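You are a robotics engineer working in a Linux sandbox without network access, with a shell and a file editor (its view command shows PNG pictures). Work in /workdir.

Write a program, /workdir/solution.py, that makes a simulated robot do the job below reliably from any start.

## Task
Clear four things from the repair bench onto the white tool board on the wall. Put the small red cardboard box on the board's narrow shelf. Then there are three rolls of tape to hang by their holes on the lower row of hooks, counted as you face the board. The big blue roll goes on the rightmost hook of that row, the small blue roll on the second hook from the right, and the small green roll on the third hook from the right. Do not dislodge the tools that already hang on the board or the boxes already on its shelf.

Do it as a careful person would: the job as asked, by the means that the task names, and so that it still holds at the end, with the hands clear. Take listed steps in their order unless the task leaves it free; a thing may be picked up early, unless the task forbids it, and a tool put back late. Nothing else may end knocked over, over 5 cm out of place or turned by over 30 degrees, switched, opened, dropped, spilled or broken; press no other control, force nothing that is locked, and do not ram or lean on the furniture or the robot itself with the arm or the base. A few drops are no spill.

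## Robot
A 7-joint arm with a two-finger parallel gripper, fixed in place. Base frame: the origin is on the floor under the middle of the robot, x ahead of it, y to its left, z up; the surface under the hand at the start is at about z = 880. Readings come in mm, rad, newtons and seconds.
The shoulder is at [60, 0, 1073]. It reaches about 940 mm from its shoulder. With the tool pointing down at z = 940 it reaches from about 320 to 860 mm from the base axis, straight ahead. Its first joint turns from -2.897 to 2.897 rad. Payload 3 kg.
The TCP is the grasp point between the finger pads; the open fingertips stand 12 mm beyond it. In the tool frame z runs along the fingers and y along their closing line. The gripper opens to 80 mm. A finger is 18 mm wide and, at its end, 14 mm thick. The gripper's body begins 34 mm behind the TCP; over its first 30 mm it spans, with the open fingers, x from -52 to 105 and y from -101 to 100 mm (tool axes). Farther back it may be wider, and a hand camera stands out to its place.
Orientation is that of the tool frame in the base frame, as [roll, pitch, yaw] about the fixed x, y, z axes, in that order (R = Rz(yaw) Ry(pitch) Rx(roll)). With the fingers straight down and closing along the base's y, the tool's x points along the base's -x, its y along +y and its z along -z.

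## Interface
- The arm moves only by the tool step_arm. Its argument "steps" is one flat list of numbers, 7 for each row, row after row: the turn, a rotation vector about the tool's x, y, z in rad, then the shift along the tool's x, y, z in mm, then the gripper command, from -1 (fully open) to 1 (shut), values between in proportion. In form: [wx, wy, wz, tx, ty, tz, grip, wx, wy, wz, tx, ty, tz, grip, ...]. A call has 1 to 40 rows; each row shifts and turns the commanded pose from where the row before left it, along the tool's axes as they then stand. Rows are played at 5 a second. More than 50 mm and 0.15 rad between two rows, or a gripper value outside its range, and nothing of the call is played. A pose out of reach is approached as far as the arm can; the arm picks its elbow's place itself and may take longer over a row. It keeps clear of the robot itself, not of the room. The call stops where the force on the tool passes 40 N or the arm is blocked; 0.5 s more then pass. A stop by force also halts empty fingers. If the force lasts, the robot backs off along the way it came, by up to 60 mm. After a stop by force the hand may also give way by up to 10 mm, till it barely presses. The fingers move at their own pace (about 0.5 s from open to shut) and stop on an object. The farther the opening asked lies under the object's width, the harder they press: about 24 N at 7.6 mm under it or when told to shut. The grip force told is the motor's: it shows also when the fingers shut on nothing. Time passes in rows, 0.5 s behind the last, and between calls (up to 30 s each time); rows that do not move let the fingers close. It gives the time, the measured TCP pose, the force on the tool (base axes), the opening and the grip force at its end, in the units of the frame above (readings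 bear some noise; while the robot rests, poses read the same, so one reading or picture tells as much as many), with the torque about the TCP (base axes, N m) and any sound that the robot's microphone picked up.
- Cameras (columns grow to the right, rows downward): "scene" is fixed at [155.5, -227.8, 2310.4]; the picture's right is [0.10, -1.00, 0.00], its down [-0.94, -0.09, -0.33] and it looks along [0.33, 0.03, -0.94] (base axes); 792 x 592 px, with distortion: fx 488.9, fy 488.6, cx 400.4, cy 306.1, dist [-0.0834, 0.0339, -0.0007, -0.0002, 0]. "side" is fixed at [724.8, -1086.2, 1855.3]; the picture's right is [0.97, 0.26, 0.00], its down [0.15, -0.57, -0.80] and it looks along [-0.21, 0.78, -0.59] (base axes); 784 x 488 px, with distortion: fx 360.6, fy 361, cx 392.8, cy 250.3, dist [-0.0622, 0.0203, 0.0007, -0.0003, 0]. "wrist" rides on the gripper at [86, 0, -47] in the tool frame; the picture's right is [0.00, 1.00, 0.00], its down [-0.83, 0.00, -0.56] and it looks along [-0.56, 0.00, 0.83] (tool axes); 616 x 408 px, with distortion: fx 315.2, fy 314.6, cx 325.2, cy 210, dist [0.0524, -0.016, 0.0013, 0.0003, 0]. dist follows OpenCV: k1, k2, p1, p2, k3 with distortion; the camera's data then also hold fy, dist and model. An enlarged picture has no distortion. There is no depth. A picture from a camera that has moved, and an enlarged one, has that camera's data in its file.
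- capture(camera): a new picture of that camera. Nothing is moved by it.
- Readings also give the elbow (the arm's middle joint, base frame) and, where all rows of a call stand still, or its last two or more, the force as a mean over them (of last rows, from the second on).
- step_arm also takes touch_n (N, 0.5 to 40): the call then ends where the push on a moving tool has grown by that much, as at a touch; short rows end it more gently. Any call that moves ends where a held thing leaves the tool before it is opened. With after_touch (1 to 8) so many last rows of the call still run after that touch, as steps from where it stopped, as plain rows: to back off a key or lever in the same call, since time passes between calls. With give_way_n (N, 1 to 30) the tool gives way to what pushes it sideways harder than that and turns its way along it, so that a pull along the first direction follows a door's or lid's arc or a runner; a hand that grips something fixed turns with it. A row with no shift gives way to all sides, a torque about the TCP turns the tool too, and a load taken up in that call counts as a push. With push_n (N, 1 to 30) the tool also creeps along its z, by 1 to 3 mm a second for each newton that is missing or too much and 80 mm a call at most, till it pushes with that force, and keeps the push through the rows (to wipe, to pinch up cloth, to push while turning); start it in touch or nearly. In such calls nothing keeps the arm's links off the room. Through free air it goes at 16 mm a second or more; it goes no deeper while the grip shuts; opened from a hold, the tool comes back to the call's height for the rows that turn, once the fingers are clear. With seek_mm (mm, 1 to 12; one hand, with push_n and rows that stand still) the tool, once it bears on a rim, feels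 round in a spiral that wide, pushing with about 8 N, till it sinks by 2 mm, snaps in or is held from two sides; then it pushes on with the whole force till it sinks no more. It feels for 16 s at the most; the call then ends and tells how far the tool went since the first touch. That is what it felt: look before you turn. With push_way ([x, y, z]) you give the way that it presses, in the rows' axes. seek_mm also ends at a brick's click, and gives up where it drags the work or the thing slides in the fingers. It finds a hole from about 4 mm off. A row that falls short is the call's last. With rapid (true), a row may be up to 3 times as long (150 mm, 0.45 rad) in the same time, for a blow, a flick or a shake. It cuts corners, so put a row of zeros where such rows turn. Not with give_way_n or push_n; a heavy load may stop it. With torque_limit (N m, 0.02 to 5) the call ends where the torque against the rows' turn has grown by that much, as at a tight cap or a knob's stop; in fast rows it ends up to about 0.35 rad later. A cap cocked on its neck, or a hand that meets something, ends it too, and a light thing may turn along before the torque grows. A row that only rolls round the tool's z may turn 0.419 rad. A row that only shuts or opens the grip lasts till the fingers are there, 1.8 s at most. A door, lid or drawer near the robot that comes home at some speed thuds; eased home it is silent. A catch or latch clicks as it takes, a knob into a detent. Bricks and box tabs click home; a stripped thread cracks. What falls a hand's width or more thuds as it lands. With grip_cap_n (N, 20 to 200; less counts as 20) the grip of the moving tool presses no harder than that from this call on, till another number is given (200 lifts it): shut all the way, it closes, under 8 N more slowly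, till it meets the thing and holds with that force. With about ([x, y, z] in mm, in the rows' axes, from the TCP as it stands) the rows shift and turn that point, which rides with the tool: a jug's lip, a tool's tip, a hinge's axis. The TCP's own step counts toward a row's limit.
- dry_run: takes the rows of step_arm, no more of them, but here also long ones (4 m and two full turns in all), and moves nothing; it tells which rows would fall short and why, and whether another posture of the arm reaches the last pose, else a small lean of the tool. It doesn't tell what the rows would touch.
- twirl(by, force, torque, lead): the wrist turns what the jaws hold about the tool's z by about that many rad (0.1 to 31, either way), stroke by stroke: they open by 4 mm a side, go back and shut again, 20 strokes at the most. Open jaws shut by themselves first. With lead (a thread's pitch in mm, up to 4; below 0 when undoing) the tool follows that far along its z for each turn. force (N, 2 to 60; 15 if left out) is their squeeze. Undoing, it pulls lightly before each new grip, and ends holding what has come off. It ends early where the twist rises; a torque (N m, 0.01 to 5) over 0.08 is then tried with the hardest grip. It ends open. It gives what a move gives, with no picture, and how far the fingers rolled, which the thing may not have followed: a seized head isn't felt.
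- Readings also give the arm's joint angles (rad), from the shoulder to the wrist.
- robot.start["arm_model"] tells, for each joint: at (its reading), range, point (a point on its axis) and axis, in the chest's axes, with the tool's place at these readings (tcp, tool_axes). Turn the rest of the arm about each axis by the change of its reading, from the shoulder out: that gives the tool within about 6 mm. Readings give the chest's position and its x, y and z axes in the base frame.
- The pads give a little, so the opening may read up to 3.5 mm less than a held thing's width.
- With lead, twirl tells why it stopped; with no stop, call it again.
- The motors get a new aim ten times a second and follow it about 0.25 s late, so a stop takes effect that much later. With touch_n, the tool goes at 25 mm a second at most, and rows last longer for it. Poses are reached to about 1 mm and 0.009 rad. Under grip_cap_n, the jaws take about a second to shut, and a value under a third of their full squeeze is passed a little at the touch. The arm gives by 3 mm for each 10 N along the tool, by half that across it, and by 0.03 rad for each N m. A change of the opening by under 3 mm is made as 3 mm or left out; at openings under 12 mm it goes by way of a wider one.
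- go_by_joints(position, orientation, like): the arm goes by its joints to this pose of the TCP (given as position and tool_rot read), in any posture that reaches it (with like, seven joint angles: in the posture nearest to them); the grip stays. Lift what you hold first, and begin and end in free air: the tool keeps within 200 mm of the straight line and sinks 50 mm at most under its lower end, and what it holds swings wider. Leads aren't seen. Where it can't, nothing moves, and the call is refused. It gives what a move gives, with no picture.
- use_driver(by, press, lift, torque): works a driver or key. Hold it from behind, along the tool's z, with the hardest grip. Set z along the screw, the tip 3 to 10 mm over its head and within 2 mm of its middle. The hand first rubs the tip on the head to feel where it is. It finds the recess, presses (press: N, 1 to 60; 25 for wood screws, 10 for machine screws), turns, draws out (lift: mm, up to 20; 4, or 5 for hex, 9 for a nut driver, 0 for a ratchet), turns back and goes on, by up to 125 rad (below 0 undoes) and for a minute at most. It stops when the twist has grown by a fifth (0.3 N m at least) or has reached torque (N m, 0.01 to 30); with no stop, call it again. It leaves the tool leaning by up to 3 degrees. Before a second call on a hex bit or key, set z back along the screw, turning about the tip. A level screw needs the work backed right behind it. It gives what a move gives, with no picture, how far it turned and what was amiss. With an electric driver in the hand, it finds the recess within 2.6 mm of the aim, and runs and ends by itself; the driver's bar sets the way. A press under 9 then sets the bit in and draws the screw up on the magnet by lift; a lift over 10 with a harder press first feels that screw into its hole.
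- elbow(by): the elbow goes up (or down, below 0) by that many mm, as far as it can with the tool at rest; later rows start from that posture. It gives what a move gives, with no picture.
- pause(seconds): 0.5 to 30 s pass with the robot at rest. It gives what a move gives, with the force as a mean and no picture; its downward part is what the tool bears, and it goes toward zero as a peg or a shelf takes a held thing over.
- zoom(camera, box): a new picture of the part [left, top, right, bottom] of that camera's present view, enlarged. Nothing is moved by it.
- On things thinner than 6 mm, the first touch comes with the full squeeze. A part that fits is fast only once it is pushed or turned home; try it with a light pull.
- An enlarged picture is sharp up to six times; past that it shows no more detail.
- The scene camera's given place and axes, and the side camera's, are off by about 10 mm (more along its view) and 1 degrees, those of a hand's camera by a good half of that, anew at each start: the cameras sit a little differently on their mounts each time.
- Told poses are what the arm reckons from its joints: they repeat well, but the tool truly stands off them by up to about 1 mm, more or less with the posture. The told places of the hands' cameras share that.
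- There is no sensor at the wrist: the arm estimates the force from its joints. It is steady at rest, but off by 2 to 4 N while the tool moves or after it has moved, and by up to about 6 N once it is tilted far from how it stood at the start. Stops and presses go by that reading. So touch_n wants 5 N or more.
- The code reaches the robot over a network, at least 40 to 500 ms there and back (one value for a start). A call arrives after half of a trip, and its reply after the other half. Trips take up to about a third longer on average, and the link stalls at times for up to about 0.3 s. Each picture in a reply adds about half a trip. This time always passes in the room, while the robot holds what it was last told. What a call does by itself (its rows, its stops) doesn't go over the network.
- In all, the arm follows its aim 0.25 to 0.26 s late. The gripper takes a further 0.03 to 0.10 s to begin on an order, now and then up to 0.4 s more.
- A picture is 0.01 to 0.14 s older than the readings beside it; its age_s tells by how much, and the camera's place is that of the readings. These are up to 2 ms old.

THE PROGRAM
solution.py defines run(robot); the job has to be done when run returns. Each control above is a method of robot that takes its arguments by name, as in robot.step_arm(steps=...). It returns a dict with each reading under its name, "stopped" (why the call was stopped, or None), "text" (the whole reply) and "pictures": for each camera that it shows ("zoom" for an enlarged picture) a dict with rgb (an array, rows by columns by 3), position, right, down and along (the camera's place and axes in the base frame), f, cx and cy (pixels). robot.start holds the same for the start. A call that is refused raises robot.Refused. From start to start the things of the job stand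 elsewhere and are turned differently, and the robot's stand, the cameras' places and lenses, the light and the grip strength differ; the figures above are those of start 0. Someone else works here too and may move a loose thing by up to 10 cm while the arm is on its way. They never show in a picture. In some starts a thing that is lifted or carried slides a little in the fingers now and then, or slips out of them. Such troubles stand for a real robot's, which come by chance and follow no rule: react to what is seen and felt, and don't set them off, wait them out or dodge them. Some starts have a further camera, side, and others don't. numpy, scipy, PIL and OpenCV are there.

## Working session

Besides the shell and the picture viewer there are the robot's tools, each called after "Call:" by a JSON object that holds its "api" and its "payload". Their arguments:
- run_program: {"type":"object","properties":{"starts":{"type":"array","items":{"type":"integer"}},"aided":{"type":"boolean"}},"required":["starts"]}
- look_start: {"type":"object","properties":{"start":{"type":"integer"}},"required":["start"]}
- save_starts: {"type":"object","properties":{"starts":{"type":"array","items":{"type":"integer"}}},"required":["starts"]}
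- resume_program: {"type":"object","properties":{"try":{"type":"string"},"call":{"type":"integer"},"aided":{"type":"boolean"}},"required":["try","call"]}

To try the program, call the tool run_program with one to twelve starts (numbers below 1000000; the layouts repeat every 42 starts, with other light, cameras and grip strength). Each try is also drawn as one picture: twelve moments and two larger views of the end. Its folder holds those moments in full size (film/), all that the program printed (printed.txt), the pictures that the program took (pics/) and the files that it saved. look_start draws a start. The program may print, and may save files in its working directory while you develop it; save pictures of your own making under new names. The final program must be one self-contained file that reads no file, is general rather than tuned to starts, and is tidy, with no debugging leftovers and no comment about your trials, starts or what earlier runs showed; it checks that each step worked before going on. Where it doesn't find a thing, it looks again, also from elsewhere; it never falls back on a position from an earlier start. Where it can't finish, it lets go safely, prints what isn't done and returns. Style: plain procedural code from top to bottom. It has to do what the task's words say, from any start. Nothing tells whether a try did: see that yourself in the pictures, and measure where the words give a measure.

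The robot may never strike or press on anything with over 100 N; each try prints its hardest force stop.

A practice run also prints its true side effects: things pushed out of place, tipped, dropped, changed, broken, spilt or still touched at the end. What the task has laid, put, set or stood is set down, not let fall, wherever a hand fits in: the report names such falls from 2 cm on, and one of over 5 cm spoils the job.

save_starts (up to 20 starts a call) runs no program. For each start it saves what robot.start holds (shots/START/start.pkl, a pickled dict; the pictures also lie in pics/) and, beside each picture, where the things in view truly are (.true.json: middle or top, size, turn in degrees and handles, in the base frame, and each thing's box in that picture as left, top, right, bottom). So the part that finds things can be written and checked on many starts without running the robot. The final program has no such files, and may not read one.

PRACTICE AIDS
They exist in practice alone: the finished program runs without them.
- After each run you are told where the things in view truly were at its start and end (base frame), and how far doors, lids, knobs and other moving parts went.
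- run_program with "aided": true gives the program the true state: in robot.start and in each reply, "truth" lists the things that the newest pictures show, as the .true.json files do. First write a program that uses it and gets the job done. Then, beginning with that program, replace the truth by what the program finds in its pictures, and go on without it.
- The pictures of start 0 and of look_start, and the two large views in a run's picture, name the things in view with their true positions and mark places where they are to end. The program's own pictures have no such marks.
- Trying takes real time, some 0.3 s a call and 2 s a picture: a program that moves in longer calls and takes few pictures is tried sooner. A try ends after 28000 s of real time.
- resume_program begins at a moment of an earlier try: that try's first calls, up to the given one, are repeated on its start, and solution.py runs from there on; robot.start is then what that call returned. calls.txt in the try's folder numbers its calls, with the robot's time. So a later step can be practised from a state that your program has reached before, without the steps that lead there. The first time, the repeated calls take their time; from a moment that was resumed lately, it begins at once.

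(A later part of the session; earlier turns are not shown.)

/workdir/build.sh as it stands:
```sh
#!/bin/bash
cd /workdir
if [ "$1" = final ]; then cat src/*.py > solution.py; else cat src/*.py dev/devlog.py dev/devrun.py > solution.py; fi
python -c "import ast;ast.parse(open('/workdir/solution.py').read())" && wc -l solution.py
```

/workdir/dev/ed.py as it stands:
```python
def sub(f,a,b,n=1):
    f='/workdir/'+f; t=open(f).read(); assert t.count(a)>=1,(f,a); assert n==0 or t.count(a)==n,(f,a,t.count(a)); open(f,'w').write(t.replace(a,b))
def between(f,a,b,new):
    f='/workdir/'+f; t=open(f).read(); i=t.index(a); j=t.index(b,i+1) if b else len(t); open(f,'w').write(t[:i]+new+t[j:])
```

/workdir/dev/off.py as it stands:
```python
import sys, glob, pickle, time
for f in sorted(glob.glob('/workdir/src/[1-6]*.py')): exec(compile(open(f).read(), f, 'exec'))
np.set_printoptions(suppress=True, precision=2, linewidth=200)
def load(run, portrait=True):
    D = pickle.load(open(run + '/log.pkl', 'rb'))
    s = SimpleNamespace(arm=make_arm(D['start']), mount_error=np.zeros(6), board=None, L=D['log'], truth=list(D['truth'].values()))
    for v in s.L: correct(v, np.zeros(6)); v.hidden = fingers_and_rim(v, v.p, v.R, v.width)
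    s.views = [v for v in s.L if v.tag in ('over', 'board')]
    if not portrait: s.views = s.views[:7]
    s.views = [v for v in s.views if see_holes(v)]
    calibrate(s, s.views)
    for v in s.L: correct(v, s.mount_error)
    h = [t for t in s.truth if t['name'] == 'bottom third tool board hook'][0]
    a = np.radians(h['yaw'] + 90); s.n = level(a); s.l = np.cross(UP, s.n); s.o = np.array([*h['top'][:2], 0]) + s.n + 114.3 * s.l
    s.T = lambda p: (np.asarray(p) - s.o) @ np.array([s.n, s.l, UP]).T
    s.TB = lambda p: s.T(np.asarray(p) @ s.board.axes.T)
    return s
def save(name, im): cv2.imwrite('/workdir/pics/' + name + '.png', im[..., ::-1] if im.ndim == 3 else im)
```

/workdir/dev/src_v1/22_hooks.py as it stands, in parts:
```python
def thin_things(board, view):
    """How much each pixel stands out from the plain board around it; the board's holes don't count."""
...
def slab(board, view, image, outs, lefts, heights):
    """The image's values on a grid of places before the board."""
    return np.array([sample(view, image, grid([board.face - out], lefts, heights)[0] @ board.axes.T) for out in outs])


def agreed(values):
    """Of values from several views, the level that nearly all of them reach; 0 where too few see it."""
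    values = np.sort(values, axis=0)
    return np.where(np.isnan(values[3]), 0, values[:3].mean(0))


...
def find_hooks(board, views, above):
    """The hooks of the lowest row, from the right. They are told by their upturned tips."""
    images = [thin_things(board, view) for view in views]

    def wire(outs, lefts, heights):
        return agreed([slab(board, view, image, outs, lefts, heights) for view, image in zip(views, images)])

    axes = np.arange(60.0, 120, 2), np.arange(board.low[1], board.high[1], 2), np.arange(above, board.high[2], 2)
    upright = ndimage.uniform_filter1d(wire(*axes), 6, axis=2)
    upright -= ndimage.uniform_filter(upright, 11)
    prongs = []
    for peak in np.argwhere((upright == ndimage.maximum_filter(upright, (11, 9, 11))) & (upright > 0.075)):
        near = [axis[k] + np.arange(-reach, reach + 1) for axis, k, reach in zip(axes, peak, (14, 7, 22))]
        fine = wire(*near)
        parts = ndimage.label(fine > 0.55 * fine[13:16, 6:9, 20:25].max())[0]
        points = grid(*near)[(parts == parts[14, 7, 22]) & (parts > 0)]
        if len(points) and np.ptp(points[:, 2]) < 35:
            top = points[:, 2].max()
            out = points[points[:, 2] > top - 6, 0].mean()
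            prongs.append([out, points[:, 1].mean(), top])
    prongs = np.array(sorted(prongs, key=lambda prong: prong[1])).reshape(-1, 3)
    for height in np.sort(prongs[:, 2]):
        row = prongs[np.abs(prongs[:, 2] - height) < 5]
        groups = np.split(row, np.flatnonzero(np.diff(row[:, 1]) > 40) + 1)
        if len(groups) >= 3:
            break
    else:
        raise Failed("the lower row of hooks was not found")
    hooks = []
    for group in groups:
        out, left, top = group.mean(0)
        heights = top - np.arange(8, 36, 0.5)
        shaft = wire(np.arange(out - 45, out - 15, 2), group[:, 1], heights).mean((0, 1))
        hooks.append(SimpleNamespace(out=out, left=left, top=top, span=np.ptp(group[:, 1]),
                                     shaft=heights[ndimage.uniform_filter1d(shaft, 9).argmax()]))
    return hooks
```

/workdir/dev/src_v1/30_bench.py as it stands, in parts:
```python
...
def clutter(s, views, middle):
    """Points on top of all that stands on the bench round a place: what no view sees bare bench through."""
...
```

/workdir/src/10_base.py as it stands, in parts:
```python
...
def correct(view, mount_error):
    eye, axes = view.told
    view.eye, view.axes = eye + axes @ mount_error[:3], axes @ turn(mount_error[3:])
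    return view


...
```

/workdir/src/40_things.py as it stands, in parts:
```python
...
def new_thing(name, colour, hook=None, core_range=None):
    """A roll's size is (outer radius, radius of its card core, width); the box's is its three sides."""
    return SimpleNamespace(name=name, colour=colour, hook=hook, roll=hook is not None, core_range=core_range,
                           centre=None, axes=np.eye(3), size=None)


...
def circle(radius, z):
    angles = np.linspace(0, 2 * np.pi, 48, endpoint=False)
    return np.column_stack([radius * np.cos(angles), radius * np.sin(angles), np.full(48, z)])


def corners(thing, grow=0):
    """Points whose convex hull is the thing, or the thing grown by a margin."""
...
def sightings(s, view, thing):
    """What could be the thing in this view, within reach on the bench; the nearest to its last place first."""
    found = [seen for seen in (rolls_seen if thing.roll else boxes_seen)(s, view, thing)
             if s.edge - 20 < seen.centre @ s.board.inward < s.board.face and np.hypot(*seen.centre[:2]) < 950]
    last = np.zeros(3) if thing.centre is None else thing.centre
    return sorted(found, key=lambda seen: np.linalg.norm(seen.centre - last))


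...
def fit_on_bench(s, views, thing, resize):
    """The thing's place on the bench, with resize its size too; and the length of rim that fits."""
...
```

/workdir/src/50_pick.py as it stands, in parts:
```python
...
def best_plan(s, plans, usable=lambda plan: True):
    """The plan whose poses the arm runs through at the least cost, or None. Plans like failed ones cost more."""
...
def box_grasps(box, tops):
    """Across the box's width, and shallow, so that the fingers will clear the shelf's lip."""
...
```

```bash
cd /workdir; cat > dev/t18.py <<'E'
exec(open('/workdir/dev/off.py').read())
from multiprocessing import Pool
def one(run):
    D=pickle.load(open(run+'/log.pkl','rb')); L=D['log']; s=SimpleNamespace(**D['s'])
    views=[correct(v,s.mount_error) for v in L if v.tag=='' and hasattr(v,'places')][-8:]
    board=s.board
    images = [thin_things(board, view) for view in views]
    def wire(outs, lefts, heights):
        return agreed([slab(board, view, image, outs, lefts, heights) for view, image in zip(views, images)])
    axes = np.arange(60.0, 120, 2), np.arange(board.low[1], board.high[1], 2), np.arange(s.shelf.underside+90, board.high[2], 2)
    upright = ndimage.uniform_filter1d(wire(*axes), 6, axis=2)
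    upright -= ndimage.uniform_filter(upright, 11)
    o=[]
    for peak in np.argwhere((upright == ndimage.maximum_filter(upright, (11, 9, 11))) & (upright > 0.045)):
        P=[a[k] for a,k in zip(axes,peak)]
        if P[2]<1580: o.append((P[1]-s.hooks[1].left,P[0],P[2],upright[tuple(peak)]))
    return run[5:]+' '+' '.join('(%d %d %d|%d)'%(a,b,c-1500,1000*d) for a,b,c,d in sorted(o))
with Pool(4) as p:
    for r in p.map(one,sorted(glob.glob('runs/017*'))): print(r)
E
python dev/t18.py; cat > dev/t19.py <<'E'
exec(open('/workdir/dev/off.py').read())
ims=[]
for run in sys.argv[1:]:
    D=pickle.load(open('runs/'+run+'/log.pkl','rb')); L=D['log']; s=SimpleNamespace(**D['s']); s.failed_plans=[]
    views=[v for v in L if v.tag=='inspect'][:5]
    th=new_thing('box','red'); found=[sightings(s,v,th)[0] for v in views if sightings(s,v,th)]
    th,rim=fit_on_bench(s,views,min(found,key=lambda x:x.size[1]),True)
    tops=clutter(s,views,th.centre); local=(tops-th.centre)@th.axes; tops=tops[~(np.abs(local[:, :2]) < th.size[:2] / 2 + 8).all(1)]
    pl=best_plan(s,box_grasps(th,tops)); p,R=pl.poses[1]
    print(run,sorted(round(g.cost) for g in box_grasps(th,tops))[:6],pl.cost)
    top=np.full((400,400,3),255,np.uint8); px=lambda P:(200-(np.atleast_2d(P)-th.centre)[:,1::-1]).round().astype(np.int32)
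    for P in tops:
        h=P[2]-s.bench; cv2.circle(top,tuple(map(int,px(P)[0])),2,tuple(map(int,cv2.applyColorMap(np.uint8([[min(h*2,255)]]),cv2.COLORMAP_JET)[0,0][::-1])),-1)
    cv2.polylines(top,[cv2.convexHull(px(corners(th)))],True,(255,0,0),2)
    for back,front,side,end in ((-10,10,pl.held.opening/2+16,12),(-52,35,101,-34),(0,105,35,-34)):
        cv2.polylines(top,[px(p+np.array([[back,side,end],[front,side,end],[front,-side,end],[back,-side,end]])@R.T)],True,(0,0,0),1)
    ims.append(np.hstack([cv2.resize(views[0].rgb,(604,400)),top]))
save('m0',np.vstack([np.hstack(ims[i:i+2]) for i in range(0,len(ims),2)]))
E
python dev/t19.py 017_start61 017_start54 017_start52 017_start47
```

```text
017_start1 (-270 68 13|56) (-266 90 15|174) (-244 86 9|148) (-224 60 45|50) (-222 60 73|56) (-210 60 75|50) (0 80 11|206) (229 78 11|190) (263 60 79|47)
017_start11 (-264 92 15|100) (-242 90 13|130) (0 80 13|189) (229 78 13|195)
017_start44 (-266 60 4|51) (-266 90 14|183) (-242 92 14|135) (0 78 10|180) (221 94 76|50) (229 60 0|70) (229 78 10|189)
017_start47 (-266 62 4|65) (-264 92 16|139) (-248 82 10|100) (-240 94 16|124) (0 78 12|191) (227 60 0|76) (229 80 14|184)
017_start48 (-266 62 5|71) (-264 88 9|180) (-238 94 11|123) (0 80 13|176) (201 108 77|47) (227 60 3|56) (227 82 15|182)
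017_start50 (-266 90 13|174) (-238 94 7|105) (0 78 11|169) (219 94 75|60) (227 82 15|182) (239 76 75|65)
017_start52 (-265 64 6|58) (-261 94 16|134) (-241 90 14|141) (0 80 14|214) (230 80 16|187)
017_start54 (-266 64 5|56) (-266 86 9|146) (-242 88 9|131) (0 80 13|209) (229 80 15|191)
017_start58 (-265 64 2|56) (-263 92 14|170) (-241 88 10|126) (0 80 14|210) (194 110 78|45) (230 60 0|51) (230 80 16|183)
017_start61 (-266 62 3|70) (-264 90 11|174) (-242 92 15|129) (0 78 11|170) (215 96 75|48) (227 60 0|64) (227 82 13|178)
017_start85 (-268 70 14|61) (-266 90 16|166) (-242 90 10|147) (-224 60 52|54) (0 80 12|210) (227 80 10|200) (229 60 0|73)
017_start95 (-268 86 15|141) (-242 90 11|152) (0 80 13|189) (229 78 11|193)
017_start61 [529, 530, 569, 570, 577, 580] 529.5795766869678
017_start54 [260, 277, 281, 309, 321, 349] 260.36540363511097
017_start52 [187, 206, 212, 219, 224, 248] 187.38862455515664
017_start47 [186, 187, 232, 241, 245, 249] 186.39156871459767
```

View /workdir/pics/m0.png

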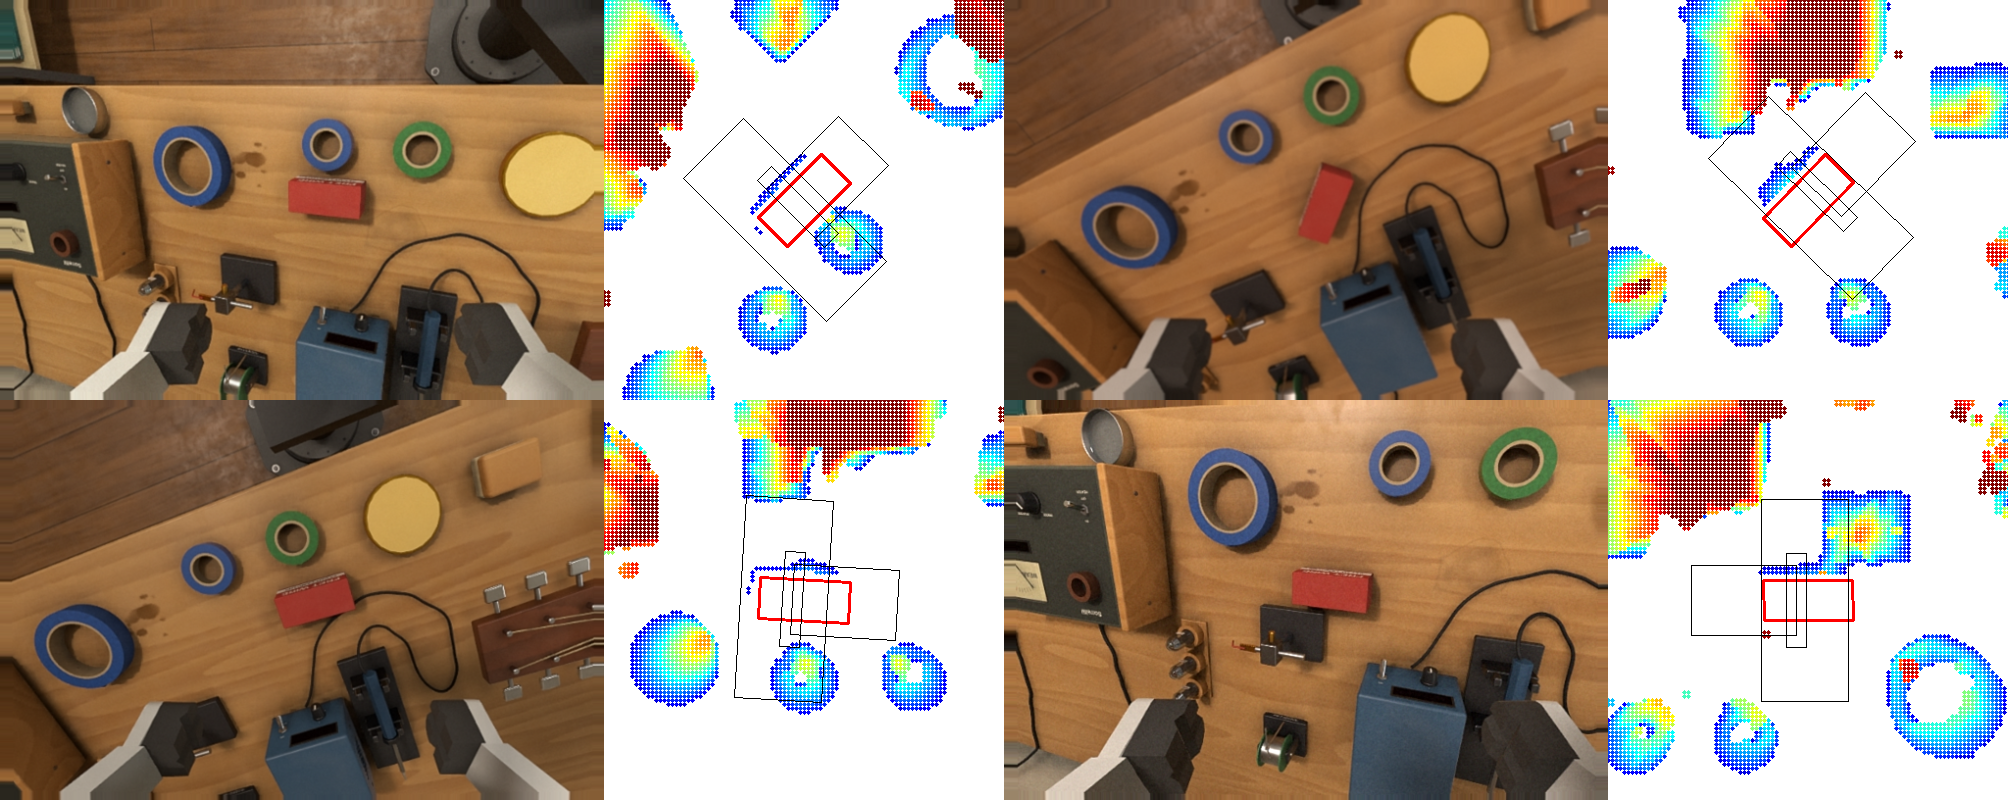

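```bash
cd /workdir; python - <<'E'
exec(open('/workdir/dev/ed.py').read())
sub('src/22_hooks.py','''    prongs = []
    for peak in np.argwhere((upright == ndimage.maximum_filter(upright, (11, 9, 11))) & (upright > 0.075)):
''','''    peaks = (upright == ndimage.maximum_filter(upright, (11, 9, 11))) & (upright > 0.08)
    peaks[:4] = False
    prongs = []
    for peak in np.argwhere(peaks):
''')
sub('src/22_hooks.py','''        row = prongs[np.abs(prongs[:, 2] - height) < 5]
''','''        row = prongs[np.abs(prongs[:, 2] - height - 6) < 7]
''')
between('src/22_hooks.py','    hooks = []','    return hooks','''    hooks, top = [], np.percentile(row[:, 2], 70)
    heights = top - np.arange(8, 36, 0.5)
    for group in groups:
        out, sides = group[:, 0].max(), group[[0, -1], 1]
        shaft = wire(np.arange(out - 45, out - 15, 2), sides, heights).mean((0, 1))
        hooks.append(SimpleNamespace(out=out, left=sides.mean(), top=top, span=np.ptp(sides),
                                     shaft=heights[ndimage.uniform_filter1d(shaft, 9).argmax()]))
''')
E
cat > dev/t20.py <<'E'
exec(open('/workdir/dev/off.py').read())
from multiprocessing import Pool
def one(run):
    D=pickle.load(open(run+'/log.pkl','rb')); L=D['log']; s=SimpleNamespace(**D['s'])
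    views=[correct(v,s.mount_error) for v in L if v.tag=='' and hasattr(v,'places')][-8:]
    hs=find_hooks(s.board,views,s.shelf.underside+90)
    return run[5:]+' '+' '.join('(%.1f %.1f %.1f %.1f %.0f)'%(h.out,h.left-hs[1].left,h.top,h.shaft,h.span) for h in hs)
with Pool(4) as p:
    for r in p.map(one,sorted(glob.glob('runs/017*'))): print(r)
E
python dev/t20.py; ./build.sh
```

```text
017_start1 (91.0 -254.6 1520.9 1501.4 21) (81.4 0.0 1520.9 1500.4 0) (79.9 229.8 1520.9 1500.4 0)
017_start11 (90.3 -253.9 1520.6 1501.1 20) (81.2 0.0 1520.6 1500.1 0) (79.9 229.1 1520.6 1500.1 0)
017_start44 (91.2 -253.9 1519.7 1500.2 22) (80.0 0.0 1519.7 1499.7 0) (80.1 228.8 1519.7 1499.7 0)
017_start47 (93.4 -252.7 1520.3 1501.8 23) (80.1 0.0 1520.3 1500.8 0) (81.1 228.6 1520.3 1501.3 0)
017_start48 (92.1 -252.9 1521.0 1502.5 23) (80.4 0.0 1521.0 1501.5 0) (82.4 228.1 1521.0 1502.0 0)
017_start50 (93.1 -253.1 1518.7 1500.2 24) (79.5 0.0 1518.7 1499.2 0) (82.0 228.2 1518.7 1499.7 0)
017_start52 (91.4 -253.8 1521.0 1500.5 20) (81.3 0.0 1521.0 1500.5 0) (80.2 229.7 1521.0 1500.5 0)
017_start54 (91.0 -254.3 1520.7 1501.2 21) (81.1 0.0 1520.7 1500.7 0) (80.9 228.8 1520.7 1500.7 0)
017_start58 (91.7 -253.5 1520.1 1500.1 21) (81.1 0.0 1520.1 1500.1 0) (80.3 229.2 1520.1 1499.6 0)
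017_start61 (91.2 -253.7 1518.5 1500.0 23) (79.3 0.0 1518.5 1499.5 0) (81.2 229.0 1518.5 1500.0 0)
017_start85 (91.1 -254.3 1520.3 1500.8 22) (81.8 0.0 1520.3 1500.3 0) (82.0 228.5 1520.3 1500.3 0)
017_start95 (90.0 -255.5 1519.2 1500.2 23) (81.0 0.0 1519.2 1499.2 0) (80.1 229.4 1519.2 1499.2 0)
1344 solution.py
```

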